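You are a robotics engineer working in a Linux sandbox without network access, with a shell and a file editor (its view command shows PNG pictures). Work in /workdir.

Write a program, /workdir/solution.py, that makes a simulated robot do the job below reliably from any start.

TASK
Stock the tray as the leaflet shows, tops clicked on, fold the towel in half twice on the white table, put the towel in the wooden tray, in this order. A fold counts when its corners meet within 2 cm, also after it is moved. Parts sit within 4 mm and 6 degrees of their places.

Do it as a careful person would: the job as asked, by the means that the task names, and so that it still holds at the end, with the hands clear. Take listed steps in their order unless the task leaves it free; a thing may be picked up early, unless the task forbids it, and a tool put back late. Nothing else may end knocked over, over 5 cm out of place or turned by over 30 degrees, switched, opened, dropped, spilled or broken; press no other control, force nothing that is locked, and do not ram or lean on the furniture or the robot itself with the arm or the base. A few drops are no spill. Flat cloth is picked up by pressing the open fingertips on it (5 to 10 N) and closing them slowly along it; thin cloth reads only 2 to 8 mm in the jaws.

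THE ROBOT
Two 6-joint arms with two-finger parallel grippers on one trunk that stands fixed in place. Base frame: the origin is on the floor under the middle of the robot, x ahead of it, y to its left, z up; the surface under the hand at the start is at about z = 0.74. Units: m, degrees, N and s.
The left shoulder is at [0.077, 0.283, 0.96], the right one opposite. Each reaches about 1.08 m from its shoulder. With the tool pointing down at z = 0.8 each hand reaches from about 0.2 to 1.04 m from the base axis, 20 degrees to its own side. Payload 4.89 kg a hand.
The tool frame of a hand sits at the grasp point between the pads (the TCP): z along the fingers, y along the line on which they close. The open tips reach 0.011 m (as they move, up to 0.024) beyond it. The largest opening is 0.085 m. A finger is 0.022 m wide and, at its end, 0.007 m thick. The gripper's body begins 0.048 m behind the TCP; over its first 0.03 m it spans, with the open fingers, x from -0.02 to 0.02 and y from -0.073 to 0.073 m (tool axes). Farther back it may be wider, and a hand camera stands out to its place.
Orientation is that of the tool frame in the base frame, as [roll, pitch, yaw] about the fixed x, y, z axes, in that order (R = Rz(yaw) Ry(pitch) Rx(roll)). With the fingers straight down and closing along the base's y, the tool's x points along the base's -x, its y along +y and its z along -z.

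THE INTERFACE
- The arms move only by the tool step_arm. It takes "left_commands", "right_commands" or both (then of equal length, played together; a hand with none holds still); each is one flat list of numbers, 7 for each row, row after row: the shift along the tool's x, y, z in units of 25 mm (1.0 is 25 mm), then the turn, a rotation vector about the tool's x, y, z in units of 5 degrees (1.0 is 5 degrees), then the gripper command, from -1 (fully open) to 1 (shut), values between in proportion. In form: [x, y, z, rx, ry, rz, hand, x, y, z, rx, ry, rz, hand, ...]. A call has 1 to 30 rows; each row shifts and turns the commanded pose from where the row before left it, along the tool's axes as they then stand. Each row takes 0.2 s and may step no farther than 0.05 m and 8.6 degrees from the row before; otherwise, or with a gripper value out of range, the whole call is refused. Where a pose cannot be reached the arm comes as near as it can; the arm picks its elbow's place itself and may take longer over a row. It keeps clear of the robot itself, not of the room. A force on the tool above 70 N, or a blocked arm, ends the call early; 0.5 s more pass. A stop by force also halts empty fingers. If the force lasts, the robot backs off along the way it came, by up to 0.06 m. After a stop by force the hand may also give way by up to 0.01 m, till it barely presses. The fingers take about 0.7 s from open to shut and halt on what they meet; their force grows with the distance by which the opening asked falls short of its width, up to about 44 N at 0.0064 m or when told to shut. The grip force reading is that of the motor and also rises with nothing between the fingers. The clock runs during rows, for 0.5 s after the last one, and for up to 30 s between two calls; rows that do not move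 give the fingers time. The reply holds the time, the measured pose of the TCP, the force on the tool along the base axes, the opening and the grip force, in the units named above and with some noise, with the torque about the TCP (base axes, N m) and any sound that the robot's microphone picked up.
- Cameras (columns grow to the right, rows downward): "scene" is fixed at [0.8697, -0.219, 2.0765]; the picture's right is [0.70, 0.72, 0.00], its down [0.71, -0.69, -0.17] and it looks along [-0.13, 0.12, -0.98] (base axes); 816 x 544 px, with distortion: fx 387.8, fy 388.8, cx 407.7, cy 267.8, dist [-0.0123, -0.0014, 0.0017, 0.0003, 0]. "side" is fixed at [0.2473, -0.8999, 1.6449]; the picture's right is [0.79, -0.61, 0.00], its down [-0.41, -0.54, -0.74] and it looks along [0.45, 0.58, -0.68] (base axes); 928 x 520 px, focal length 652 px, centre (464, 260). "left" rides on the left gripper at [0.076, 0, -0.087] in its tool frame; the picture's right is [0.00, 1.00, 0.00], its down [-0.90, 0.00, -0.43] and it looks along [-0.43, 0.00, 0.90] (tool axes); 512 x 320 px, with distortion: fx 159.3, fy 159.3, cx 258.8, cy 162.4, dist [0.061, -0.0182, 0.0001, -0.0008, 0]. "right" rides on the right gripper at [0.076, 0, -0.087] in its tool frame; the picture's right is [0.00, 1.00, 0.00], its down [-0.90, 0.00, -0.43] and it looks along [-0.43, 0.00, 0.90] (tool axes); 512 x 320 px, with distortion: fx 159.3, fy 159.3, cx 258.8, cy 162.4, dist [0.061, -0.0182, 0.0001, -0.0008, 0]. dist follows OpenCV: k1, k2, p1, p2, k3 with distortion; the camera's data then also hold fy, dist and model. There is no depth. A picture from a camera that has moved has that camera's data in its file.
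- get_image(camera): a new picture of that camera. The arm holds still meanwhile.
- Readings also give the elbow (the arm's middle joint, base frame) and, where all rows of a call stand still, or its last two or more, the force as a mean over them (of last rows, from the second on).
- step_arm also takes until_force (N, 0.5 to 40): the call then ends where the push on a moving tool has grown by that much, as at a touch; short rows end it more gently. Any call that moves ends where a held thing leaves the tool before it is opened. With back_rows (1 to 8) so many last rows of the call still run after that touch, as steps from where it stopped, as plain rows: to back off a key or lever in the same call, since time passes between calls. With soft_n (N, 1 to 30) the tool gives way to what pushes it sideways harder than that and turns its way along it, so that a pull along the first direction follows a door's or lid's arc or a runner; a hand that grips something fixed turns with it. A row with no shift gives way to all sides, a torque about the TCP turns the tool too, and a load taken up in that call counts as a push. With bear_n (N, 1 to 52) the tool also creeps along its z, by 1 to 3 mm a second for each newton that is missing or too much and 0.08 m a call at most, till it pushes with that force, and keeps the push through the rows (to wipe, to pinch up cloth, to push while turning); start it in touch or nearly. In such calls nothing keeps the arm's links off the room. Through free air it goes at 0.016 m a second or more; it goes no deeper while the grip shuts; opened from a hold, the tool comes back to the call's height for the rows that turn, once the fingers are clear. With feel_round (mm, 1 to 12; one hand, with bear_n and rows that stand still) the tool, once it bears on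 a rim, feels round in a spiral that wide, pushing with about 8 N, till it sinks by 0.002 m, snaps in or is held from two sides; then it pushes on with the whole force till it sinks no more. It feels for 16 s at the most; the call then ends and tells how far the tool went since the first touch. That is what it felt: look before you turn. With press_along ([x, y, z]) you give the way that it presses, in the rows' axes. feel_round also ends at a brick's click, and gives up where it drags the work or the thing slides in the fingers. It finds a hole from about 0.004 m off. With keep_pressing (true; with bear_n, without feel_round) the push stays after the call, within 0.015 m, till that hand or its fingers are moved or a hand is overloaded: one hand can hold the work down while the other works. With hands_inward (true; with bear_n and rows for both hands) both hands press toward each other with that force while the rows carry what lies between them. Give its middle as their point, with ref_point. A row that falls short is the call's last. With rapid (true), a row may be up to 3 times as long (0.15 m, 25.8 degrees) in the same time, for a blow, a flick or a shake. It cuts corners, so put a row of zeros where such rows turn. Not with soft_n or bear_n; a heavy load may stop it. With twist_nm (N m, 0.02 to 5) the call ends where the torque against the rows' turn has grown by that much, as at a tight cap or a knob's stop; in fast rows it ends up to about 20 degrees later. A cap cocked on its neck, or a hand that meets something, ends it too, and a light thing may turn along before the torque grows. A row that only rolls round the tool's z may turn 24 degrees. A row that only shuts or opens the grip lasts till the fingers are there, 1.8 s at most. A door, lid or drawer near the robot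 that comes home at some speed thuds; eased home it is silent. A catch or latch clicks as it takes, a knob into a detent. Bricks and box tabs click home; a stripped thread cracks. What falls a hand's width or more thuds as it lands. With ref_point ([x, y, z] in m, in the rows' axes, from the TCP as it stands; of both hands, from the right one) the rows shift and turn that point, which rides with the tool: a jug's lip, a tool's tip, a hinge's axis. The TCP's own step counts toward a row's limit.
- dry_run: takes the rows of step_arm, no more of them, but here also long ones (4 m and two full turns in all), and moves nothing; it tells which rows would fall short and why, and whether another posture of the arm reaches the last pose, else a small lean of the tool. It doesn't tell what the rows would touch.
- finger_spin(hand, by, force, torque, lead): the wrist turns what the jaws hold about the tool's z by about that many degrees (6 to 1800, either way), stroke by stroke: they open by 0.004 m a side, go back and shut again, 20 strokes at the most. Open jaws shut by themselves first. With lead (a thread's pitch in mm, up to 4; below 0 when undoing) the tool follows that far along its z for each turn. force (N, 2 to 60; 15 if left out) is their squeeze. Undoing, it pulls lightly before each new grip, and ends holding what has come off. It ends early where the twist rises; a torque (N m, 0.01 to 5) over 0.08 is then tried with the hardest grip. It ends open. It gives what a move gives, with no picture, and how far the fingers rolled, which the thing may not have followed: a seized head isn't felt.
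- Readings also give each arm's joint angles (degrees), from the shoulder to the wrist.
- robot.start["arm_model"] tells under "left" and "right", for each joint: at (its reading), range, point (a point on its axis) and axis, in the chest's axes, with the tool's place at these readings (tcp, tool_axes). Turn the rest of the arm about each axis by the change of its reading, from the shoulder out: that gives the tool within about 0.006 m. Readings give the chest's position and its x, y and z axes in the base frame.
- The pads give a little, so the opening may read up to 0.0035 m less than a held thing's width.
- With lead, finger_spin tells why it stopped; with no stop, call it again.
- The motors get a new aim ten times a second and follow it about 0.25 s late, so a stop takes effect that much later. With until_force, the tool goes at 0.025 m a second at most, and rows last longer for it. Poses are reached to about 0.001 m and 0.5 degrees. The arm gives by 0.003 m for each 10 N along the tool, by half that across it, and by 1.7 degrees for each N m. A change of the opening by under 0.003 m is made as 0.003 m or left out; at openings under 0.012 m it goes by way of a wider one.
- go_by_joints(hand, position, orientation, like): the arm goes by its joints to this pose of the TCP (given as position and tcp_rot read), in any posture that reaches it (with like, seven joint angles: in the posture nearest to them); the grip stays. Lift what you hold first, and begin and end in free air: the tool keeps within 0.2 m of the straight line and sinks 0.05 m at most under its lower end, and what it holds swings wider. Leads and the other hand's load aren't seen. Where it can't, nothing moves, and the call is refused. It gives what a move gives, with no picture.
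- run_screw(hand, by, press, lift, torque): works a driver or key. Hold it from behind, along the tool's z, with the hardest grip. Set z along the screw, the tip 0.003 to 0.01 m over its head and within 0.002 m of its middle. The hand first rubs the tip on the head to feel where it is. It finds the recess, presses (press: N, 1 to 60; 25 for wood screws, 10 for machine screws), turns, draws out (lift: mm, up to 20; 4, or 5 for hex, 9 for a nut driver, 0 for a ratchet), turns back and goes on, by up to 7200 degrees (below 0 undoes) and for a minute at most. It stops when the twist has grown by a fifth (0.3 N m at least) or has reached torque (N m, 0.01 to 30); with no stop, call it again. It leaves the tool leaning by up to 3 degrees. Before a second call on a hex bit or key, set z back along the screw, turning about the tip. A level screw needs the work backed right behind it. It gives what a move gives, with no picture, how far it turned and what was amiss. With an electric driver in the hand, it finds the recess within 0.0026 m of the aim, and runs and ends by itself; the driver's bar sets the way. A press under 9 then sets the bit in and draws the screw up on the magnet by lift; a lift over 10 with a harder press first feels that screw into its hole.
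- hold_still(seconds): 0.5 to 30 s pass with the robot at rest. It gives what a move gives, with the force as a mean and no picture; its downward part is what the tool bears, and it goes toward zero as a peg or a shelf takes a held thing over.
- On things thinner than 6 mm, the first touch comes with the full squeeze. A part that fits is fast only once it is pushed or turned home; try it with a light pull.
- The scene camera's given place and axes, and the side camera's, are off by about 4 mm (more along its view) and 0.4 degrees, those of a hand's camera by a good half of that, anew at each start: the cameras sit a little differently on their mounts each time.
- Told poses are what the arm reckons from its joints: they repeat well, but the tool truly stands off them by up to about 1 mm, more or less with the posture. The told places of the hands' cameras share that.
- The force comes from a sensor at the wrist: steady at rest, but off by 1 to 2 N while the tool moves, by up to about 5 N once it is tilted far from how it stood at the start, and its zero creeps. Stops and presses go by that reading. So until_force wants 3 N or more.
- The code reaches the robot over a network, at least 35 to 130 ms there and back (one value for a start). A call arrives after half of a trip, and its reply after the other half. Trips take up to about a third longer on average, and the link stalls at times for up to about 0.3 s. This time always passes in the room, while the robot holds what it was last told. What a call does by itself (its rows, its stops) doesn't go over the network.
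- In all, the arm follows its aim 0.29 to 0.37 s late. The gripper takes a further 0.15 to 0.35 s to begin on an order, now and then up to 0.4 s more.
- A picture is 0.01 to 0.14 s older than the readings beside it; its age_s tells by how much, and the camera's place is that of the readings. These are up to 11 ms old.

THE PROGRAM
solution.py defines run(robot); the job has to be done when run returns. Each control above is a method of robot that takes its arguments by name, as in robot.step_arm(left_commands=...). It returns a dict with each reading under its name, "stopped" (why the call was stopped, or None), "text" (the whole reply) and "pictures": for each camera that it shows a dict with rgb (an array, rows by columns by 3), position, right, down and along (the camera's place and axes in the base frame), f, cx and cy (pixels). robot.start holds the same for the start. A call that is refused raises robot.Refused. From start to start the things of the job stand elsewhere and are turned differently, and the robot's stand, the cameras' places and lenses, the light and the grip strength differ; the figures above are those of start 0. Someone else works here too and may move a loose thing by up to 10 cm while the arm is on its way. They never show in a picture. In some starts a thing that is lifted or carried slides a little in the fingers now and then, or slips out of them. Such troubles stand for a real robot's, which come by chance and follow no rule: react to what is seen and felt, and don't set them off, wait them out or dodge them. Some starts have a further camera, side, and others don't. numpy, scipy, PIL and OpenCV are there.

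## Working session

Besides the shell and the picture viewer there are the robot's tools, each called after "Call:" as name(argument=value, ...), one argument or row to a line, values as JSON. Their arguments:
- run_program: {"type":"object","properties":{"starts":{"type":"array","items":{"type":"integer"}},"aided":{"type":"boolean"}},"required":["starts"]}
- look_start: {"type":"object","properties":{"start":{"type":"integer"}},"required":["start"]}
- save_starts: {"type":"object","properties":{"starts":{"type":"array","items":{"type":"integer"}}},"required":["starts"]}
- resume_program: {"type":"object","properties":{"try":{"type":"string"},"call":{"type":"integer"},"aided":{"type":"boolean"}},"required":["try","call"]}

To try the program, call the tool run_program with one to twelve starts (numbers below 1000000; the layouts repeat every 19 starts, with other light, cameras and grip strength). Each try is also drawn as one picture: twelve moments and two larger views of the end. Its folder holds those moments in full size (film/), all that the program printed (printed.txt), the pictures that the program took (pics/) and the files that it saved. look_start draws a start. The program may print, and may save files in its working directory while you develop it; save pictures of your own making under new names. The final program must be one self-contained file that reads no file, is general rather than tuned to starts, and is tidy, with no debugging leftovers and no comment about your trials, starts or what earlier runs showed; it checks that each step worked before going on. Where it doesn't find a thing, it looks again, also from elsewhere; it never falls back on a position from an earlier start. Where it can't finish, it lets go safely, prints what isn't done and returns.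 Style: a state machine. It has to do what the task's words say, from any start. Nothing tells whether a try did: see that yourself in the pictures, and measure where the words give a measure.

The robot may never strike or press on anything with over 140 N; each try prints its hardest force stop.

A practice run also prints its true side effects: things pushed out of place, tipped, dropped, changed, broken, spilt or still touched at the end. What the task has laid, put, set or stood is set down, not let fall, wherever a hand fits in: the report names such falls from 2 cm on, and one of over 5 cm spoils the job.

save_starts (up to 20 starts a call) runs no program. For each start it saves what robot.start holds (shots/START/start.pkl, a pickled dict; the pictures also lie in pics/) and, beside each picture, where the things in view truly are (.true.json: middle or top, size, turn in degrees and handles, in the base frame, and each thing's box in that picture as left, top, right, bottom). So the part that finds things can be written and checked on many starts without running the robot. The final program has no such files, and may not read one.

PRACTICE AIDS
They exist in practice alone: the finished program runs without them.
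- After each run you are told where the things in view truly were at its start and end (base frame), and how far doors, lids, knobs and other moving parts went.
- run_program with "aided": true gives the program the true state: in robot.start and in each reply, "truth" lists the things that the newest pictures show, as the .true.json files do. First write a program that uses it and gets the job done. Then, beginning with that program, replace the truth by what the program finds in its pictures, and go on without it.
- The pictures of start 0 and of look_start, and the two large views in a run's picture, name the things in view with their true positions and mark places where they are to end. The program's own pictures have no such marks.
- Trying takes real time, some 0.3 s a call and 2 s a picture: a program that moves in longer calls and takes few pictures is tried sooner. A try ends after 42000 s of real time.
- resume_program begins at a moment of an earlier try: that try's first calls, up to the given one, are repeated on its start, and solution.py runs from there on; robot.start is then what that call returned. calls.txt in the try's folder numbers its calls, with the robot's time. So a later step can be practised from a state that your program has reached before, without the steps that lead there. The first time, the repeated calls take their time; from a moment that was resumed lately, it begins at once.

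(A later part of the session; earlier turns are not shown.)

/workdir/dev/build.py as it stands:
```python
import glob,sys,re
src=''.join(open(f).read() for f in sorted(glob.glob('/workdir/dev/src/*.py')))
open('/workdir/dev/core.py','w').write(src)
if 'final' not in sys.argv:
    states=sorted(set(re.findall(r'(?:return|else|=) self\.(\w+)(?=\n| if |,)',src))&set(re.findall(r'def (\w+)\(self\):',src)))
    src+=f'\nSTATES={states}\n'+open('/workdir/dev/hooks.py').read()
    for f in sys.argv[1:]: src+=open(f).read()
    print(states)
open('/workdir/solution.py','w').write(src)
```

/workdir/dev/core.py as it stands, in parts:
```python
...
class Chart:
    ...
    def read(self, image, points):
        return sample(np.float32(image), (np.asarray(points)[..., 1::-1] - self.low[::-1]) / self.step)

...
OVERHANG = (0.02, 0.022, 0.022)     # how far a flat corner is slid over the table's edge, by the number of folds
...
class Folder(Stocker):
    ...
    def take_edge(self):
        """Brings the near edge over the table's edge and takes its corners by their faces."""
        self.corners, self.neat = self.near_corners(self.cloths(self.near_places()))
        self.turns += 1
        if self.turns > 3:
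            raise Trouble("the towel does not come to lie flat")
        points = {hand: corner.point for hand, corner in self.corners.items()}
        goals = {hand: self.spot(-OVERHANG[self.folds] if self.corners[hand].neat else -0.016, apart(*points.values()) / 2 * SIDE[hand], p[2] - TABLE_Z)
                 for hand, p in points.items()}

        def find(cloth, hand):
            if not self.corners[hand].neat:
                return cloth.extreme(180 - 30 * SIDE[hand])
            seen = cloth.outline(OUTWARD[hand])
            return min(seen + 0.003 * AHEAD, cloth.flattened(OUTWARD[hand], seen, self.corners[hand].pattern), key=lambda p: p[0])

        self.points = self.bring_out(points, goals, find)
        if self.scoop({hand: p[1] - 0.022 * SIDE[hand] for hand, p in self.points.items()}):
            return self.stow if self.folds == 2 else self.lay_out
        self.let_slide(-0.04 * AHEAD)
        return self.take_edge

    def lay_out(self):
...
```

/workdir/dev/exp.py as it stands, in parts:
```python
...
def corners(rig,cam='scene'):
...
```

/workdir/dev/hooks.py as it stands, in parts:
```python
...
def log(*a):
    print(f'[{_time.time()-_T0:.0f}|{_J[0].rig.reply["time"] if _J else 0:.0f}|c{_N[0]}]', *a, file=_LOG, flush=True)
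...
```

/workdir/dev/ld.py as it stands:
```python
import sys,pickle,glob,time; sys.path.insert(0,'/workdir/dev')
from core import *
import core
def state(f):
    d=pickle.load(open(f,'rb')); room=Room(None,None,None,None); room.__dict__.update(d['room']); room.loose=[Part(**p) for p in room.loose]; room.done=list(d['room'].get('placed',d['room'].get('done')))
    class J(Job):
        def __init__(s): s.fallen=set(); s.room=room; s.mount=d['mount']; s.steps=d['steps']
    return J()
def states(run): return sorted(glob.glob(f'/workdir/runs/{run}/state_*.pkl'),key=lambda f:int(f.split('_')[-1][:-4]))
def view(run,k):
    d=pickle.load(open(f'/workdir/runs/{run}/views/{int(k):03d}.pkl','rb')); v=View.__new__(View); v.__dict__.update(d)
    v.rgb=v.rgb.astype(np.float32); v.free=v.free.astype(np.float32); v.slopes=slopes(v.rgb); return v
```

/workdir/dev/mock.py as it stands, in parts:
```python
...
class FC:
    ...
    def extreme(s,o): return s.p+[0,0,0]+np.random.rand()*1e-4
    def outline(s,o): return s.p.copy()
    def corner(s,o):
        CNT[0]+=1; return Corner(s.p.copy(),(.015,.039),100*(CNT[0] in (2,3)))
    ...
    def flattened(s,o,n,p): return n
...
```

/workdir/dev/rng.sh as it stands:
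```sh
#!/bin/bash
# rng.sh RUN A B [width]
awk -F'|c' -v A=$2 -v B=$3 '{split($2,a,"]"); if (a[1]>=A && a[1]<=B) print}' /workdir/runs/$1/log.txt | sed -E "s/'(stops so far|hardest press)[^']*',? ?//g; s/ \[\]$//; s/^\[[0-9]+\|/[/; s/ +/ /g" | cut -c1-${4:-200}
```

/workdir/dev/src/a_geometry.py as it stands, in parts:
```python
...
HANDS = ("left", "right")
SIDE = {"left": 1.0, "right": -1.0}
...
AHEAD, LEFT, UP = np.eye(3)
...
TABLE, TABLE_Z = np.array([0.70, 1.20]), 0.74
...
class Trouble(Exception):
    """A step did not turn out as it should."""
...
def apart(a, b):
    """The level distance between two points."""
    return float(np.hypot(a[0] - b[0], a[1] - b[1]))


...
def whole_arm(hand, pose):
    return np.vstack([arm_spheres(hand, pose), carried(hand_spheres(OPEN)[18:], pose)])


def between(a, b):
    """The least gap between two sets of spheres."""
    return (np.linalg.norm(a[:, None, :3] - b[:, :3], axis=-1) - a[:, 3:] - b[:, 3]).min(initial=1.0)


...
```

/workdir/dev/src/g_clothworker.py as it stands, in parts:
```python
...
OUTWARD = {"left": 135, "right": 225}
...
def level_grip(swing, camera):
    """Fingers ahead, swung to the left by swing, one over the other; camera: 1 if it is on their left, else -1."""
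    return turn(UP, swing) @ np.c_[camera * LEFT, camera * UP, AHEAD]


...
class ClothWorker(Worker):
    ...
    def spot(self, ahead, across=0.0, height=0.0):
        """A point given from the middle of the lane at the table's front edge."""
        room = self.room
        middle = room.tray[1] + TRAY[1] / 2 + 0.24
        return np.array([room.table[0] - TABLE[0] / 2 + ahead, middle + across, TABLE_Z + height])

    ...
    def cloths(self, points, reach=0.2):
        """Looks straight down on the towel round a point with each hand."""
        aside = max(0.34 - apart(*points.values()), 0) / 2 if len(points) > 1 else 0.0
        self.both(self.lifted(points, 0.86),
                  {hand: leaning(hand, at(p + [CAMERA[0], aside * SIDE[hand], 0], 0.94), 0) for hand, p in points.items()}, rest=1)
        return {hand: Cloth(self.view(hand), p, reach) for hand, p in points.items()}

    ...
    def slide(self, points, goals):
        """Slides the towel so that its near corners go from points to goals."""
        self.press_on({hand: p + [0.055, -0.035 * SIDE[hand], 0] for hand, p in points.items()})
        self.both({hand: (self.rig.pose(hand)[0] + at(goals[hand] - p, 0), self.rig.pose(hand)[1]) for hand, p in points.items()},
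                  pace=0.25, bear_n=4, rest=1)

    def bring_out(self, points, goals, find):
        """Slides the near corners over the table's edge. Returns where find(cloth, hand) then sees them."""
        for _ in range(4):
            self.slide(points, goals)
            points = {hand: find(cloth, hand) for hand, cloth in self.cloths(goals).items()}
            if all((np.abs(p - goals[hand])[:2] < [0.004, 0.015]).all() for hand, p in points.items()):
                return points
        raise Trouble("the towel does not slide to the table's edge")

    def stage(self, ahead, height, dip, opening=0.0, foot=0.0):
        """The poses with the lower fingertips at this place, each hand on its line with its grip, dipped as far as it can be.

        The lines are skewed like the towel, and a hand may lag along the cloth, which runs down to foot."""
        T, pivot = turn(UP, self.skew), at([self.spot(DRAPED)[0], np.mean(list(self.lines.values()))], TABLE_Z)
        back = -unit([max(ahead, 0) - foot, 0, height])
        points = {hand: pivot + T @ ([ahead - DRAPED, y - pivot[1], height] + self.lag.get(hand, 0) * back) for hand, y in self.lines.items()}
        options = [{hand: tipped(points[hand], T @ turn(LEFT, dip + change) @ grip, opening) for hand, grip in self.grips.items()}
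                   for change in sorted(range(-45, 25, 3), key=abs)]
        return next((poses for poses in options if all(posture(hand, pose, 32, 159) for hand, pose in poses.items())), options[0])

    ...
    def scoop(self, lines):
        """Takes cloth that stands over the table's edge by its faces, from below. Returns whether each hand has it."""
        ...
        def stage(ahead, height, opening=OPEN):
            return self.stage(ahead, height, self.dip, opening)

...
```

```bash
cd /workdir; python dev/build.py >/dev/null; BOX="(-.06,.24,-.22,.24)" python dev/at.py 3 top 027_start53:546,553,574 027_start55:851,858,879; dev/rng.sh 027_start53 549 566 200 | grep "bear_n"
```

```text
[1000|c551] step_arm 5 {'bear_n': 4} L [667.1, 89.2, 765.2] F[-0.3, -0.4, 4.8] w0.0 R [663.1, -105.8, 764.8] F[0.4, 0.9, 4.3] w0.0 
[1002|c552] step_arm 10 {'bear_n': 4} L [572.8, 115.3, 765.1] F[1.9, -1.0, 5.0] w0.0 R [568.6, -79.1, 764.8] F[1.5, -0.1, 3.5] w0.0 
[1010|c558] step_arm 5 {'bear_n': 4} L [592.3, 141.6, 765.1] F[0.3, 0.2, 2.8] w0.0 R [568.1, -78.0, 764.7] F[0.2, -0.3, 3.0] w0.0 
[1012|c559] step_arm 4 {'bear_n': 4} L [573.1, 116.4, 766.3] F[0.5, 0.8, 0.5] w0.0 R [568.8, -78.5, 764.6] F[-0.6, 0.6, 5.1] w0.0 
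[1019|c565] step_arm 5 {'bear_n': 4} L [582.1, 138.3, 765.3] F[0.1, -0.8, 3.4] w0.0 R [570.1, -86.7, 764.8] F[-0.2, 0.4, 5.3] w0.0 
[1020|c566] step_arm 4 {'bear_n': 4} L [572.8, 116.0, 765.9] F[0.3, 0.4, 0.1] w0.0 R [568.8, -79.9, 764.6] F[0.8, -0.9, 3.7] w0.0 
```

View /workdir/view/out.png

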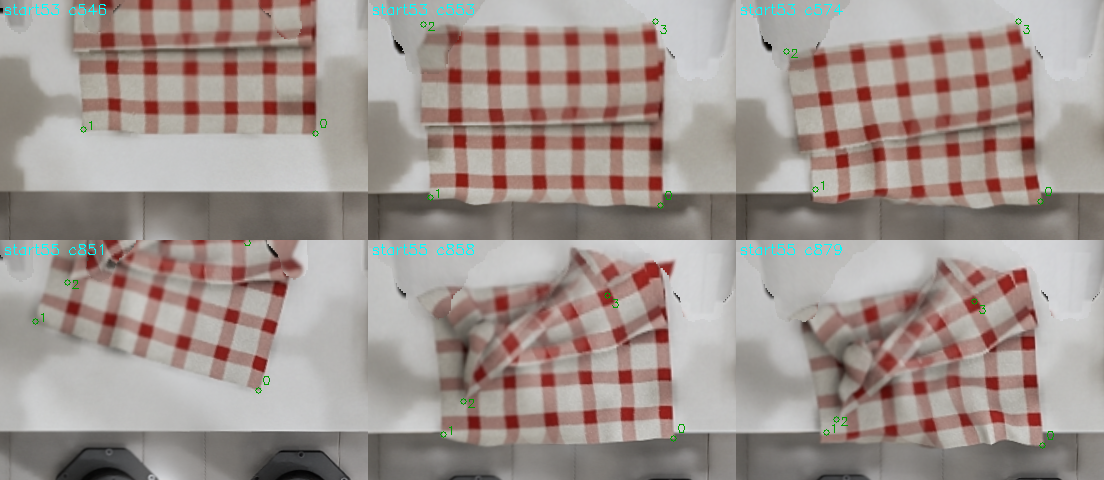

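```bash
cd /workdir; python - <<'E'
import sys; sys.path.insert(0,'dev'); from ed import *
cut('g_clothworker','    def bring_out(','    def stage(self, ahead, height, dip','''    def bring_out(self, points, overhangs, find):
        """Slides the near corners so far over the table's edge. Returns where find(cloth, hand) then sees them."""
        for _ in range(4):
            goals = {hand: self.spot(-overhangs[hand], apart(*points.values()) / 2 * SIDE[hand], p[2] - TABLE_Z) for hand, p in points.items()}
            self.slide(points, goals)
            points = {hand: find(cloth, hand) for hand, cloth in self.cloths(goals).items()}
            ahead, across, _ = np.array([points[hand] - goals[hand] for hand in HANDS]).T
            if np.abs(ahead).max() < 0.004 and abs(across.mean()) < 0.02:
                return points
        raise Trouble("the towel does not slide to the table's edge")

''')
cut('i_towel','        points = {hand: corner.point for hand, corner in self.corners.items()}','            return self.stow if','''
        def find(cloth, hand):
            if not self.corners[hand].neat:
                return cloth.extreme(180 - 30 * SIDE[hand])
            seen = cloth.outline(OUTWARD[hand])
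            return min(seen + 0.003 * AHEAD, cloth.flattened(OUTWARD[hand], seen, self.corners[hand].pattern), key=lambda p: p[0])

        overhangs = {hand: OVERHANG[self.folds] if corner.neat else 0.016 for hand, corner in self.corners.items()}
        insets = {hand: INSET[hand][self.folds] if corner.neat else 0.022 for hand, corner in self.corners.items()}
        self.points = self.bring_out({hand: corner.point for hand, corner in self.corners.items()}, overhangs, find)
        if self.scoop({hand: p[1] - insets[hand] * SIDE[hand] for hand, p in self.points.items()}):
''')
sub('i_towel','CREEP = ','''INSET = {"left": (0.038, 0.037, 0.037), "right": (0.038, 0.023, 0.023)}     # how far from a flat corner the fingertips take the edge
CREEP = ''')
E
python dev/build.py >/dev/null; cat dev/mock.py | head -80; python - <<'E'
import sys; sys.path.insert(0,'dev')
from ld import *
for run in ['027_start39','027_start55','027_start54','027_start51']:
    J=state(states(run)[-1]); J.lag={}; J.skew=0
    for gap in (.176,.16,.217):
      J.lines={h:J.spot(0,gap/2*SIDE[h])[1] for h in HANDS}
      out=[]
      for swing in (15,20):
        J.grips={h:level_grip(-swing*SIDE[h],SIDE[h]) for h in HANDS}
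        g=[]
        for a,hh,d in ((-.04,.07,60),(-.036,-.033,50),(.005,.011,50),(0,.1,70),(0,.33,90),(-.035,.18,90),(.285,.012,90)):
            P=J.stage(a,hh,d,0); g.append(round(between(whole_arm('left',P['left']),whole_arm('right',P['right']))*1000))
        out.append(g)
      print(run,round(J.spot(0)[0],3),gap,*out)
E
grep -h "dry_run" runs/02[67]*/log.txt | sed -E 's/^\[[^]]*\] +//' | cut -c1-150 | sed -E 's/[0-9.]+/N/g' | sort | uniq -c | sort -rn | head
```

```text
"""kinematic check of the towel states in all layouts"""
import sys,glob,json,collections; sys.path.insert(0,'/workdir/dev')
from ld import *
from t_face import joints
def layout(i):
    T={t['name']+str('top' in t):t for f in glob.glob(f'/workdir/shots/{i}/pics/*.true.json') for t in json.load(open(f))['things']}
    x0,y0=T['white tableTrue']['top'][:2]; l=T.get('leafletFalse',{'centre':[x0+.123,y0-.105],'yaw':-90})
    room=Room(np.array([x0,y0]),np.array([x0-.165,y0-.295,0]),np.array([x0-.25,y0+.415,0]),np.array([*l['centre'][:2],l['yaw']+90]))
    room.done=list(STEPS)
    return room
REC=collections.defaultdict(list)
class MRig(Rig):
    def __init__(s,job): s.job=job; s.P=dict(PARKED); s.opening=dict.fromkeys(HANDS,OPEN); s.clicks=0; s.emptied=set()
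    def pose(s,h): return s.P[h]
    def reaches(s,stages): return all(posture(h,p,16,157) for st in stages for h,p in st.items()) and (s.job.dip>50 or s.job.room.table[0]>.8)
    def width(s,h): return max(s.opening[h],.002)
    def play(s,paths,openings=None,**o):
        n=len(next(iter(paths.values()))); job=s.job
        for k in range(n):
            prev=dict(s.P)
            for h in paths: s.P[h]=paths[h][k]; s.opening[h]=float(np.broadcast_to((openings or {}).get(h,s.opening[h]),n)[k])
            S={h:np.vstack([arms(h,s.P[h]),carried(hand_spheres(s.opening[h]),s.P[h])]) for h in HANDS}
            d=between(S['left'],S['right'])
            for h in paths:
                j=joints(h,s.P[h]); j0=joints(h,prev[h]); sp=S[h]; e=job.room.table[0]-.35
                posts=job.room.posts()
                tr=job.room.tray; pts=sp[:,:3]
                g=job.room.fixed_gap(pts)
                things=(np.minimum(g,post_gap(pts,posts))-sp[:,3]).min()
                body=np.r_[0:len(sp)-len(hand_spheres(0)),len(sp)-len(hand_spheres(0))+18:len(sp)]
                table=(np.hypot(np.maximum(e-pts[:,0],0),np.maximum(pts[:,2]-.74,0))-sp[:,3])[body].min()
                step=max(abs(a-b) for a,b in zip(j[:6],j0[:6]))
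                REC[job.state,h].append((job.no,j[1],j[2],j[3],j[4],j[5],j[6],things*1000,table*1000,d*1000,step))
                if np.linalg.norm(s.P[h][0]-prev[h][0])>.05 or angle_between(s.P[h][1],prev[h][1])>8.6: print('ROW TOO LONG',job.state)
        job.time+=n*.2+.5
def arms(hand,pose):
    (p,R),side=pose,SIDE[hand]; base,flange=np.array([.06,.42*side,.96]),p-.242*R[:,2]; out=heading(azimuth(hand,flange)); across=np.array([-out[1],out[0],0.])
    link=unit(np.cross(R[:,2],across)); wrist=flange-.1*link; sh=np.radians(joints(hand,pose)[1])
    J=np.array([base+.425*(np.sin(sh)*out+np.cos(sh)*UP),wrist+.127*side*across,wrist,flange]); J=np.vstack([np.linspace(*J[:2],6),J[2:]])
    return np.c_[J,np.full(len(J),.062)]
CNT=[0]
class FC:
    there=True
    def beyond(s,*a): return .02,.022
    def __init__(s,v,p,reach=0): s.p=np.array(p)
    points=property(lambda s: s.p[:2]+[.04,0]+np.random.uniform(-1,1,(900,2))*[.073,.11])
    def extreme(s,o): return s.p+[0,0,0]+np.random.rand()*1e-4
    def outline(s,o): return s.p.copy()
    def corner(s,o):
        CNT[0]+=1; return Corner(s.p.copy(),(.015,.039),100*(CNT[0] in (2,3)))
    def stacked(s,o): return Corner(s.p.copy(),(.015,.039),0)
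    def uppermost(s,o,n,p): return Corner(np.array(n),p,0)
    def flattened(s,o,n,p): return n
core.Cloth=FC
class M(Job):
    def __init__(s,i,first):
        core.Rig=lambda r:None; Job.__init__(s,None); s.rig=MRig(s); s.room=layout(i); s.no=i; s.steps=[]; s.time=0; s.first=first; s.tips=0
    def view(s,c): return None
    def stretch(s,most):
        gap=most-(.045 if s.state!='spread' else .1)
        more=(gap-apart(s.tip('left'),s.tip('right')))/2
        s.both({h:(s.rig.pose(h)[0]+more*SIDE[h]*LEFT,s.rig.pose(h)[1]) for h in HANDS}); s.lines={h:s.tip(h)[1] for h in HANDS}; return gap
def go(i,first):
    CNT[0]=0; job=M(i,first); r=job.room
    core.towel_mask=lambda chart,v,z: chart.near(r.table+[-.2,.1 if first=='left' else -.1],.08)
    def le(views,top):
        job.tips+=len(views)>1
        return at(top,top[2]-(.25 if job.rounds<2 else .5)),list(np.random.rand(3))
    core.lowest_end=le
    state=job.stocked
    while state:
        job.state=state.__name__; state=state()
    return job.time
if __name__=='__main__':
    for i in ([int(a) for a in sys.argv[1:]] or [0,1,3,7,8,16,17,18]):
        for first in HANDS:
            try: t=go(i,first)
            except Trouble as e: print(i,first,e)
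    print('time',t)
    for (st,h),r in REC.items():
027_start39 0.535 0.176 [120, 120, 120, 120, 120, 120, 120] [148, 148, 148, 148, 148, 148, 148]
027_start39 0.535 0.16 [104, 104, 104, 104, 104, 104, 104] [132, 132, 132, 132, 132, 132, 132]
027_start39 0.535 0.217 [161, 161, 161, 161, 161, 161, 161] [189, 189, 189, 189, 189, 189, 189]
027_start55 0.385 0.176 [120, 120, 120, 120, 120, 120, 120] [148, 148, 148, 148, 148, 148, 148]
027_start55 0.385 0.16 [104, 104, 104, 104, 104, 104, 104] [132, 132, 132, 132, 132, 132, 132]
027_start55 0.385 0.217 [161, 161, 161, 161, 161, 161, 161] [189, 189, 189, 189, 189, 189, 189]
027_start54 0.435 0.176 [120, 120, 120, 120, 120, 120, 120] [148, 148, 148, 148, 148, 148, 148]
027_start54 0.435 0.16 [104, 104, 104, 104, 104, 104, 104] [132, 132, 132, 132, 132, 132, 132]
027_start54 0.435 0.217 [161, 161, 161, 161, 161, 161, 161] [189, 189, 189, 189, 189, 189, 189]
027_start51 0.486 0.176 [120, 120, 120, 120, 120, 120, 120] [148, 148, 148, 148, 148, 148, 148]
027_start51 0.486 0.16 [104, 104, 104, 104, 104, 104, 104] [132, 132, 132, 132, 132, 132, 132]
027_start51 0.486 0.217 [161, 161, 161, 161, 161, 161, 161] [189, 189, 189, 189, 189, 189, 189]
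    152 dry_run every row is in reach
     65 dry_run left hand would fall short: row N (row N: the arm would meet the robot's body; short by N m and N degrees; no clear posture reaches the 
      9 dry_run left hand would fall short: row N (row N: the arm would meet the robot's body; short by N m and N degrees; no clear posture reaches the l
      8 dry_run left hand would fall short: row N, N (row N: the arm would meet the robot's body; short by N m and N degrees; no clear posture reaches t
```

```bash
cd /workdir; python - <<'E'
import sys,re,glob,pickle; sys.path.insert(0,'dev')
from ld import *
for f in sorted(glob.glob('runs/02[67]_start*')):
    L=open(f+'/log.txt').read(); out=[]; folds=0
    for m in re.finditer(r"STATE (\w+)(.*?)(?=STATE|$)",L,re.S):
        if m.group(1)=='turn_round': folds=1
        if m.group(1)=='regroup': folds=0
        if m.group(1)=='take_edge':
            n=m.group(2).count('dry_run')
            if n: out.append((folds,n))
    J=state(states(f[5:])[-1])
    print(f[5:],np.round(J.spot(0)[:2],3),dict(Counter(out)))
E
grep -h "dry_run" runs/027_start54/log.txt | tail -4 | cut -c1-300; grep -n "dry_run" -A0 runs/027_start54/calls.txt | head -2
```

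```text
026_start38 [0.384 0.017] {(0, 2): 2, (1, 2): 2}
026_start39 [0.535 0.117] {(0, 1): 4, (1, 1): 1}
026_start40 [0.485 0.017] {(0, 1): 1, (1, 1): 2}
026_start41 [ 0.435 -0.033] {(0, 1): 1, (1, 1): 2}
026_start42 [0.435 0.067] {(0, 1): 1, (0, 2): 3, (1, 1): 2}
026_start43 [0.534 0.117] {(0, 1): 2, (1, 1): 1}
026_start44 [0.535 0.066] {(0, 1): 3, (1, 1): 1}
026_start45 [0.584 0.018] {(0, 1): 1, (1, 1): 2}
026_start46 [0.385 0.067] {(0, 3): 3}
026_start47 [0.535 0.018] {(0, 1): 2, (1, 1): 2}
026_start48 [0.484 0.016] {(0, 1): 1, (1, 1): 2}
026_start49 [ 0.485 -0.033] {(0, 1): 2, (1, 1): 2}
027_start39 [0.535 0.117] {(0, 1): 10}
027_start42 [0.435 0.067] {(0, 1): 3, (0, 2): 7, (1, 1): 2}
027_start43 [0.534 0.118] {(0, 1): 7, (1, 1): 2}
027_start44 [0.535 0.066] {(0, 1): 10, (1, 1): 2}
027_start46 [0.385 0.067] {(0, 3): 9, (1, 3): 2}
027_start50 [ 0.435 -0.032] {(0, 1): 9}
027_start51 [0.486 0.017] {(0, 1): 1}
027_start52 [ 0.484 -0.036] {}
027_start53 [0.534 0.018] {(0, 1): 14}
027_start54 [0.435 0.117] {(0, 3): 9, (1, 3): 2}
027_start55 [0.385 0.067] {(0, 3): 9}
027_start56 [ 0.534 -0.031] {(0, 1): 7, (1, 1): 2}
[8970|1627|c891]     dry_run every row is in reach
[9433|1680|c930]     dry_run left hand would fall short: row 3, 4 (row 3: the arm would meet the robot's body; short by 0.005 m and 1.0 degrees; no clear posture reaches the last 
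[9433|1680|c931]     dry_run left hand would fall short: row 4 (row 4: the arm would meet the robot's body; short by 0.008 m and 0.0 degrees; no clear posture reaches the last pos
[9433|1680|c932]     dry_run every row is in reach
425:425 843.3 s dry_run
426:426 843.4 s dry_run
```

```bash
cd /workdir; dev/rng.sh 027_start54 854 960 200 | grep -v "step_arm\|view \|dry_run"
```

```text
[1565|c854] TRUE [[-11,131,33],[10,-125,9],[224,-147,1],[223,143,2]] L:c0[9, 0, -23] R:c1[2, -2, 9]
[1565|c854] STATE lay_out
[1572|c857] stretch 265
[1584|c861] TRUE [[285,145,36],[288,-132,5],[-5,-146,-116],[-8,146,-120]] L:c0[9, 0, -23] R:c1[2, -1, 8]
[1584|c861] STATE fold_over
[1584|c862] flattened 45.0 [752, 264, 741] near [745, 268, 741] c0 err [32, 2, -35]
[1584|c862] beyond [32, 15]
[1584|c863] flattened -45.0 [750, -25, 741] near [747, -28, 741] c1 err [27, -10, -4]
[1584|c863] beyond [29, -12]
[1590|c866] corner 135 [493, 261, 741] (0.0075, 0.015) flaw 0 c3 err [2, -1, 0]
[1590|c866] corner 225 [493, -30, 741] (0.015, 0.039) flaw 0 c2 err [0, 1, 0]
[1599|c870] TRUE [[58,139,1],[80,-139,17],[60,-148,1],[62,144,1]]
[1599|c870] STATE check_fold
[1603|c873] uppermost 135 [495, 259, 744] [8, 30] flaw 0 c3 err [-2, -2, 3]
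[1603|c873] uppermost 225 [498, -30, 744] [30, 39] flaw 105 c2 err [3, 1, 3]
[1603|c873] STATE turn_round
[1615|c878] TRUE [[322,112,2],[40,92,17],[31,110,1],[326,108,1]]
[1615|c878] VARIANT 1 folds 1
[1615|c878] STATE take_edge
[1618|c881] stacked 135 [465, 229, 744] [34, 41] flaw 31.8 c2 err [-1, 2, 3]
[1618|c881] stacked 225 [467, 9, 744] [39, 39] flaw 0.0 c1 err [-8, -200, -13]
[1627|c888] flattened 135 [414, 229, 744] near [416, 227, 744] c2 err [-4, 4, 11]
[1627|c888] flattened 225 [413, 8, 744] near [414, 7, 744] c1 err [-8, -201, -10]
[1636|c897] OPENSCOOP [[271,110,2],[14,86,34],[-5,105,32],[274,106,1]]
[1639|c898] scoop True [3.6, 2.4]
[1639|c899] TRUE [[269,106,2],[4,84,16],[-4,105,30],[273,102,1]] L:c1[-6, 0, 0] R:c1[-165, 0, 43]
[1639|c900] TRUE [[269,106,2],[4,84,16],[-4,105,30],[273,102,1]] L:c1[-6, 0, 0] R:c1[-165, 0, 43]
[1639|c900] STATE lay_out
[1645|c903] stretch 185
[1654|c907] TRUE [[15,94,3],[288,90,16],[287,109,30],[14,89,5]] L:c1[-5, 1, 0] R:c1[-173, -2, 44]
[1654|c907] STATE fold_over
[1654|c908] flattened 45.0 [744, 245, 744] near [747, 227, 744] c2 err [22, 19, -26]
[1654|c908] beyond [23, 12]
[1654|c909] flattened -45.0 [756, 24, 744] near [745, 14, 744] c1 err [33, -183, -12]
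[1654|c909] beyond [35, -26]
[1658|c912] stacked 135 [450, 213, 744] [19, 58] flaw 0.0 c0 err [0, 2, 1]
[1658|c912] stacked 225 [456, -13, 744] [60, 59] flaw 0.2 c3 err [7, -219, -1]
[1666|c916] TRUE [[15,94,1],[27,77,18],[12,94,4],[14,89,3]]
[1666|c916] STATE check_fold
[1670|c919] uppermost 135 [449, 213, 747] [34, 41] flaw 92 c2 err [2, 2, 3]
[1670|c919] uppermost 225 [458, -9, 747] [39, 39] flaw 3 c1 err [-4, -203, -11]
[1670|c919] VARIANT 1 folds 2
[1670|c919] STATE take_edge
[1671|c922] stacked 135 [447, 212, 747] [32, 44] flaw 20.8 c2 err [0, 1, 3]
[1671|c922] stacked 225 [458, -10, 747] [39, 42] flaw 2.2 c1 err [-4, -204, -11]
[1680|c929] flattened 135 [415, 229, 747] near [414, 228, 747] c2 err [-1, 0, 3]
[1680|c929] flattened 225 [414, 8, 747] near [414, 6, 747] c1 err [-15, -204, -10]
[1690|c938] OPENSCOOP [[0,108,33],[17,90,33],[1,108,40],[1,104,35]]
[1692|c939] scoop True [4.3, 4.8]
[1692|c940] TRUE [[-6,108,30],[1,89,23],[-9,106,38],[-8,103,33]] L:c1[-3, 1, -7] R:c1[-172, -2, 38]
[1692|c941] TRUE [[-6,108,30],[1,89,23],[-9,106,38],[-7,103,33]] L:c1[-3, 1, -7] R:c1[-172, -2, 38]
[1692|c941] STATE stow
[1710|c947] TRUE [[70,-272,7],[90,-290,25],[70,-273,9],[70,-277,9]]
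[1710|c947] STATE check_tray
[1719|c951] uppermost 135 [511, -153, 754] [34, 41] flaw 8 c2 err [6, 3, 5]
[1719|c951] uppermost 225 [508, -372, 754] [39, 39] flaw 0 c1 err [-17, -199, -11]
[1719|c951] STATE finish
[1723|c954] TRUE [[70,-272,7],[90,-290,25],[70,-273,9],[70,-277,9]]
```

```bash
cd /workdir; cat > dev/t_ck.py <<'E'
import sys,re,glob; import numpy as np
for f in sorted(glob.glob(f'runs/{sys.argv[1]}_start*')):
    try: L=open(f+'/log.txt').read()
    except: continue
    folds=0
    for m in re.finditer(r"(?:TRUE (\[\[\S+\]\])[^\n]*\n)?\[\d+\|\d+\|c(\d+)\] STATE (\w+)",L):
        st=m.group(3)
        if st=='turn_round': folds=1
        if st=='regroup': folds=0
        if st in('check_fold','check_tray') and m.group(1):
            c=np.array(eval(m.group(1))); b=L[m.end():].split('STATE')[0]
            U=re.findall(r"uppermost (\d+) \[.*?\] (\[.*?\]) flaw (\S+)",b)
            if st=='check_fold' and not folds: pairs=[(0,3),(1,2)]
            else: pairs=[(i,j) for i in range(4) for j in range(i)]
            d=max(np.linalg.norm(c[i]-c[j]) for i,j in pairs); d2=max(np.linalg.norm((c[i]-c[j])[:2]) for i,j in pairs)
            print(f[5:],m.group(2),'tray' if st=='check_tray' else f'f{folds+1}','3d %.0f 2d %.0f'%(d,d2),'z',c[:,2].tolist(),*[f'{p.replace(" ","")}:{fl}' for o,p,fl in U],'REJ' if 'TROUBLE' in b else '')
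E
python dev/t_ck.py '02[3-7]'
```

```text
023_start20 493 f1 3d 29 2d 9 z [1, 1, 29, 3] [39,15]:136 [15,8]:0 
023_start25 387 f1 3d 6 2d 5 z [3, 4, 1, 1] [8,30]:0 [30,39]:0 
023_start25 428 f2 3d 9 2d 8 z [1, 9, 4, 4] [29,41]:0 [41,40]:0 
023_start25 454 tray 3d 10 2d 8 z [7, 15, 10, 8] [29,41]:0 [41,40]:0 
023_start26 393 f1 3d 19 2d 10 z [19, 3, 1, 3] [39,30]:24 [30,8]:45 
023_start26 605 f1 3d 5 2d 5 z [1, 1, 5, 3] [39,15]:0 [15,8]:0 
023_start26 646 f2 3d 12 2d 12 z [3, 3, 1, 8] [18,60]:14 [59,59]:0 
023_start26 672 tray 3d 13 2d 13 z [34, 31, 34, 36] [18,60]:0 [59,59]:0 
023_start29 451 f1 3d 9 2d 6 z [1, 8, 15, 2] [8,15]:0 [15,39]:0 
023_start29 492 f2 3d 11 2d 9 z [2, 7, 9, 1] [16,40]:0 [40,54]:0 
023_start29 518 tray 3d 19 2d 12 z [27, 25, 27, 10] [16,40]:0 [40,54]:0 
023_start32 656 f1 3d 10 2d 10 z [5, 2, 1, 4] [39,30]:0 [30,8]:159 
023_start35 471 f1 3d 17 2d 16 z [9, 2, 1, 7] [39,30]:0 [30,8]:892 REJ
023_start35 607 f1 3d 9 2d 9 z [1, 1, 2, 3] [39,15]:inf [15,8]:0 REJ
023_start37 398 f1 3d 33 2d 33 z [1, 2, 1, 6] [39,15]:143 [15,8]:6 
023_start37 439 f2 3d 13 2d 11 z [4, 2, 1, 9] [23,14]:72 [64,15]:97 
023_start37 465 tray 3d 16 2d 14 z [11, 9, 7, 15] [23,14]:66 [64,15]:110 
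026_start38 498 f1 3d 10 2d 9 z [1, 2, 2, 2] [8,15]:0 [15,39]:0 
026_start38 541 f2 3d 21 2d 21 z [4, 4, 6, 2] [17,40]:15 [40,58]:0 
026_start38 568 tray 3d 17 2d 17 z [11, 13, 14, 10] [17,40]:36 [40,58]:0 
026_start39 401 f1 3d 13 2d 13 z [1, 1, 1, 3] [39,15]:0 [15,8]:0 
026_start39 848 f1 3d 14 2d 12 z [6, 9, 1, 1] [8,30]:845 [30,39]:0 REJ
026_start40 535 f1 3d 7 2d 7 z [3, 1, 1, 1] [39,30]:0 [30,8]:0 
026_start40 577 f2 3d 8 2d 8 z [6, 1, 3, 5] [34,58]:7 [58,41]:0 
026_start40 603 tray 3d 8 2d 7 z [13, 9, 10, 11] [34,58]:0 [58,41]:0 
026_start41 489 f1 3d 14 2d 6 z [3, 14, 1, 1] [8,30]:0 [30,39]:0 
026_start41 531 f2 3d 13 2d 7 z [1, 12, 5, 3] [33,41]:0 [40,41]:0 
026_start41 557 tray 3d 12 2d 6 z [9, 20, 12, 10] [33,41]:0 [40,41]:0 
026_start42 565 f1 3d 2 2d 2 z [1, 1, 2, 2] [39,15]:0 [15,8]:0 
026_start42 607 f2 3d 6 2d 4 z [4, 2, 1, 6] [18,58]:0 [59,58]:0 
026_start42 633 tray 3d 8 2d 6 z [9, 9, 7, 11] [18,58]:0 [59,58]:0 
026_start43 744 f1 3d 22 2d 10 z [21, 3, 1, 1] [8,30]:123 [30,39]:0 
026_start44 688 f1 3d 23 2d 17 z [2, 16, 1, 1] [8,30]:0 [30,39]:46 
026_start44 844 f1 3d 10 2d 10 z [2, 1, 2, 1] [39,30]:4 [30,8]:801 REJ
026_start45 548 f1 3d 5 2d 5 z [1, 1, 3, 3] [39,15]:0 [15,8]:0 
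026_start45 590 f2 3d 19 2d 19 z [3, 3, 1, 4] [19,59]:8 [58,56]:108 
026_start45 616 tray 3d 20 2d 20 z [9, 9, 7, 12] [19,59]:0 [58,56]:0 
026_start47 665 f1 3d 7 2d 4 z [7, 4, 1, 1] [8,30]:0 [30,39]:0 
026_start47 707 f2 3d 12 2d 11 z [1, 7, 5, 3] [33,40]:12 [39,38]:0 
026_start47 733 tray 3d 14 2d 9 z [26, 37, 33, 30] [33,40]:13 [39,38]:0 
026_start48 422 f1 3d 8 2d 8 z [2, 1, 3, 4] [39,15]:0 [15,8]:0 
026_start48 464 f2 3d 13 2d 13 z [4, 3, 1, 6] [21,60]:0 [59,57]:2 
026_start48 490 tray 3d 14 2d 14 z [10, 9, 7, 12] [21,60]:2 [59,57]:0 
026_start49 590 f1 3d 13 2d 6 z [22, 2, 1, 10] [39,30]:46 [30,8]:934 REJ
026_start49 704 f1 3d 13 2d 9 z [2, 1, 11, 5] [8,15]:0 [15,39]:0 
026_start49 746 f2 3d 8 2d 6 z [2, 3, 8, 1] [16,39]:0 [40,58]:0 
026_start49 772 tray 3d 12 2d 10 z [9, 10, 16, 8] [16,39]:0 [40,58]:0 
027_start39 873 f1 3d 41 2d 41 z [24, 1, 1, 1] [39,30]:inf [30,8]:621 REJ
027_start42 869 f1 3d 9 2d 5 z [14, 8, 1, 11] [8,30]:0 [30,39]:0 
027_start42 913 f2 3d 14 2d 10 z [1, 13, 4, 3] [33,41]:0 [40,39]:0 
027_start42 942 tray 3d 17 2d 14 z [7, 20, 14, 9] [33,41]:0 [40,39]:0 
027_start43 790 f1 3d 9 2d 9 z [1, 1, 5, 3] [8,15]:0 [15,39]:0 
027_start43 834 f2 3d 10 2d 10 z [3, 3, 9, 1] [19,41]:48 [40,59]:0 
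027_start43 863 tray 3d 10 2d 9 z [9, 10, 14, 7] [19,41]:21 [40,59]:0 
027_start44 874 f1 3d 10 2d 9 z [1, 1, 6, 4] [8,15]:0 [15,39]:41 
027_start44 918 f2 3d 8 2d 7 z [4, 6, 8, 1] [15,40]:0 [42,53]:21 
027_start44 947 tray 3d 10 2d 9 z [11, 12, 13, 7] [15,40]:0 [42,53]:0 
027_start46 859 f1 3d 6 2d 5 z [2, 4, 1, 1] [39,30]:0 [30,8]:0 
027_start46 912 f2 3d 5 2d 2 z [6, 1, 2, 4] [36,57]:0 [58,40]:0 
027_start46 943 tray 3d 5 2d 4 z [27, 24, 26, 28] [36,57]:1 [58,40]:0 
027_start51 777 f1 3d 16 2d 14 z [9, 9, 2, 1] [8,30]:430 [30,39]:10 REJ
027_start54 870 f1 3d 27 2d 22 z [1, 17, 1, 1] [8,30]:0 [30,39]:105 
027_start54 916 f2 3d 27 2d 23 z [1, 18, 4, 3] [34,41]:92 [39,39]:3 
027_start54 947 tray 3d 32 2d 27 z [7, 25, 9, 9] [34,41]:8 [39,39]:0 
027_start56 852 f1 3d 13 2d 10 z [20, 2, 1, 11] [39,30]:6 [30,8]:0 
027_start56 896 f2 3d 22 2d 21 z [6, 1, 3, 7] [32,57]:3 [58,39]:1 
027_start56 939 tray 3d 25 2d 23 z [21, 7, 8, 17] [32,57]:0 REJ
```

```bash
cd /workdir; for a in "026_start38 498 575" "026_start45 548 620" "027_start56 852 944"; do echo == $a; dev/rng.sh $a 170 | grep -v "step_arm\|view \|dry_run\|flattened\|VARIANT\|OPENSCOOP\|scoop\|STATE [tl]" | sed -E 's/^\[[0-9]+\|//' ; done
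```

```text
== 026_start38 498 575
c498] TRUE [[59,166,1],[34,-128,2],[36,-129,2],[56,157,2]]
c498] STATE check_fold
c501] uppermost 135 [442, 177, 744] [8, 15] flaw 0 c3 err [2, 3, 2]
c501] uppermost 225 [419, -112, 744] [15, 39] flaw 0 c2 err [-1, 0, 2]
c506] TRUE [[331,110,1],[35,110,1],[34,108,2],[321,111,2]]
c509] stacked 135 [417, 128, 744] [17, 40] flaw 0.0 c2 err [-1, 3, 2]
c509] stacked 225 [420, -95, 744] [40, 58] flaw 0.0 c2 err [2, -220, 2]
c524] TRUE [[282,108,1],[-5,109,24],[-6,106,26],[273,110,2]] L:c2[12, 0, -23] R:c2[-194, -1, 34]
c527] stretch 184
c531] TRUE [[23,133,6],[284,112,30],[285,109,31],[28,132,4]] L:c2[13, 0, -22] R:c2[-200, 0, 34]
c531] STATE fold_over
c532] beyond [31, 29]
c533] beyond [22, -7]
c535] TRUE [[25,133,6],[145,120,117],[145,117,118],[29,133,4]] L:c2[12, 0, -23] R:c2[-198, -3, 43]
c537] stacked 135 [403, 150, 744] [36, 60] flaw 0.2 c0 err [-6, 0, -2]
c537] stacked 225 [392, -77, 744] [60, 40] flaw 0.0 c0 err [-17, -227, -2]
c541] TRUE [[29,134,4],[18,121,4],[21,121,6],[34,134,2]]
c541] STATE check_fold
c544] uppermost 135 [404, 142, 747] [17, 40] flaw 15 c2 err [-1, 4, 1]
c544] uppermost 225 [393, -81, 747] [40, 58] flaw 0 c1 err [-9, -219, 3]
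c547] stacked 135 [402, 140, 747] [17, 42] flaw 49.2 c2 err [-3, 2, 1]
c547] stacked 225 [388, -84, 747] [49, 59] flaw 32.4 c1 err [-14, -222, 3]
c562] TRUE [[-3,115,20],[-10,99,34],[-9,99,34],[-1,115,17]] L:c3[24, -2, -14] R:c2[-191, 0, 23]
c562] STATE stow
c568] TRUE [[82,-263,11],[73,-277,13],[79,-275,14],[80,-262,10]]
c568] STATE check_tray
c572] uppermost 135 [462, -255, 754] [17, 40] flaw 36 c2 err [-1, 3, 0]
c572] uppermost 225 [465, -475, 754] [40, 58] flaw 0 c1 err [8, -215, 1]
c572] STATE finish
c574] TRUE [[82,-263,11],[73,-277,13],[79,-275,14],[80,-262,10]]
== 026_start45 548 620
c548] TRUE [[64,-162,1],[51,128,1],[46,128,3],[64,-162,3]]
c548] STATE check_fold
c551] uppermost 135 [631, 147, 744] [39, 15] flaw 0 c2 err [1, 1, 1]
c551] uppermost 225 [649, -143, 744] [15, 8] flaw 0 c3 err [1, 1, 1]
c556] TRUE [[32,107,1],[324,107,1],[325,111,3],[32,107,3]]
c559] stacked 135 [611, 129, 744] [19, 59] flaw 0.0 c3 err [-5, 4, 1]
c559] stacked 225 [612, -94, 744] [58, 56] flaw 0.0 c3 err [-4, -219, 1]
c573] TRUE [[-2,106,20],[276,106,1],[276,111,2],[-9,100,30]] L:c0[12, -1, -14] R:c3[-193, -2, 26]
c576] stretch 189
c580] TRUE [[285,109,24],[18,97,2],[24,111,1],[286,102,35]] L:c0[13, 0, -14] R:c3[-196, 0, 31]
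c580] STATE fold_over
c581] beyond [32, 15]
c582] beyond [30, -15]
c584] TRUE [[139,111,114],[18,97,2],[24,111,1],[140,104,125]] L:c0[13, -1, -14] R:c3[-197, -1, 30]
c586] stacked 135 [604, 128, 744] [45, 40] flaw 21.6 c2 err [-4, -1, 3]
c586] stacked 225 [604, -93, 744] [41, 34] flaw 0.6 c1 err [2, -208, 2]
c590] TRUE [[26,111,3],[15,96,3],[22,111,1],[21,109,4]]
c590] STATE check_fold
c593] uppermost 135 [602, 136, 747] [19, 59] flaw 8 c3 err [-3, 9, 3]
c593] uppermost 225 [603, -94, 747] [58, 56] flaw 108 c1 err [4, -208, 4]
c596] stacked 135 [600, 132, 747] [19, 13] flaw 9.2 c3 err [-5, 5, 3]
c596] stacked 225 [601, -94, 747] [61, 58] flaw 42.4 c1 err [2, -208, 4]
c610] TRUE [[-6,106,26],[-11,89,31],[-5,107,23],[-10,103,32]] L:c2[11, -3, -18] R:c1[-179, 0, 21]
c610] STATE stow
c616] TRUE [[82,-274,9],[70,-290,9],[80,-274,7],[80,-275,12]]
c616] STATE check_tray
c620] uppermost 135 [661, -254, 754] [19, 59] flaw 0 c3 err [-3, 3, 2]
c620] uppermost 225 [663, -474, 754] [58, 56] flaw 0 c1 err [9, -202, 5]
c620] STATE finish
== 027_start56 852 944
c852] TRUE [[58,-136,20],[62,149,2],[63,156,1],[64,-128,11]]
c852] STATE check_fold
c855] uppermost 135 [598, 122, 744] [39, 30] flaw 6 c2 err [1, -3, 3]
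c855] uppermost 225 [590, -168, 744] [30, 8] flaw 0 c3 err [-8, -9, -7]
c860] TRUE [[35,108,20],[321,113,2],[328,112,1],[41,101,11]]
c863] stacked 135 [565, 79, 744] [32, 57] flaw 3.4 c3 err [-10, 9, -7]
c863] stacked 225 [566, -140, 744] [58, 39] flaw 0.0 c3 err [-9, -210, -7]
c879] TRUE [[-1,99,21],[268,111,2],[275,109,1],[4,89,15]] L:c3[-1, 0, 0] R:c3[-170, 0, 46]
c880] TRUE [[-1,99,21],[268,111,2],[275,109,1],[4,89,15]] L:c3[-1, 0, 0] R:c3[-170, 0, 46]
c883] stretch 186
c887] TRUE [[287,103,21],[8,99,1],[16,106,1],[286,90,12]] L:c3[-3, 0, 2] R:c3[-173, -2, 47]
c887] STATE fold_over
c888] beyond [25, 15]
c889] beyond [28, -24]
c892] stacked 135 [551, 73, 744] [15, 40] flaw 16.6 c2 err [0, 1, 3]
c892] stacked 225 [551, -151, 744] [41, 59] flaw 1.0 c1 err [7, -216, 3]
c896] TRUE [[22,102,6],[11,96,1],[17,103,3],[27,84,7]]
c896] STATE check_fold
c899] uppermost 135 [555, 75, 747] [32, 57] flaw 3 c0 err [-1, 4, 1]
c899] uppermost 225 [548, -151, 747] [58, 39] flaw 1 c3 err [-13, -204, 0]
c902] stacked 135 [542, 72, 747] [33, 21] flaw 81.2 c1 err [-3, 7, 6]
c902] stacked 225 [546, -150, 747] [62, 40] flaw 3.4 c3 err [-15, -203, 0]
c932] TRUE [[1,113,23],[-6,106,25],[-3,113,22],[5,94,18]] L:c3[19, 0, -6] R:c3[-169, -2, 45]
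c933] TRUE [[1,112,23],[-6,105,25],[-3,112,22],[5,94,18]] L:c3[19, 0, -6] R:c3[-169, -2, 45]
c933] STATE stow
c939] TRUE [[96,-264,21],[81,-269,7],[82,-263,8],[96,-281,17]]
c939] STATE check_tray
c943] uppermost 135 [628, -297, 754] [32, 57] flaw 0 c0 err [-2, -2, -7]
c943] TROUBLE in check_tray the towel's corners have come apart in the tray
c943] STATE regroup
c944] STATE gather
```

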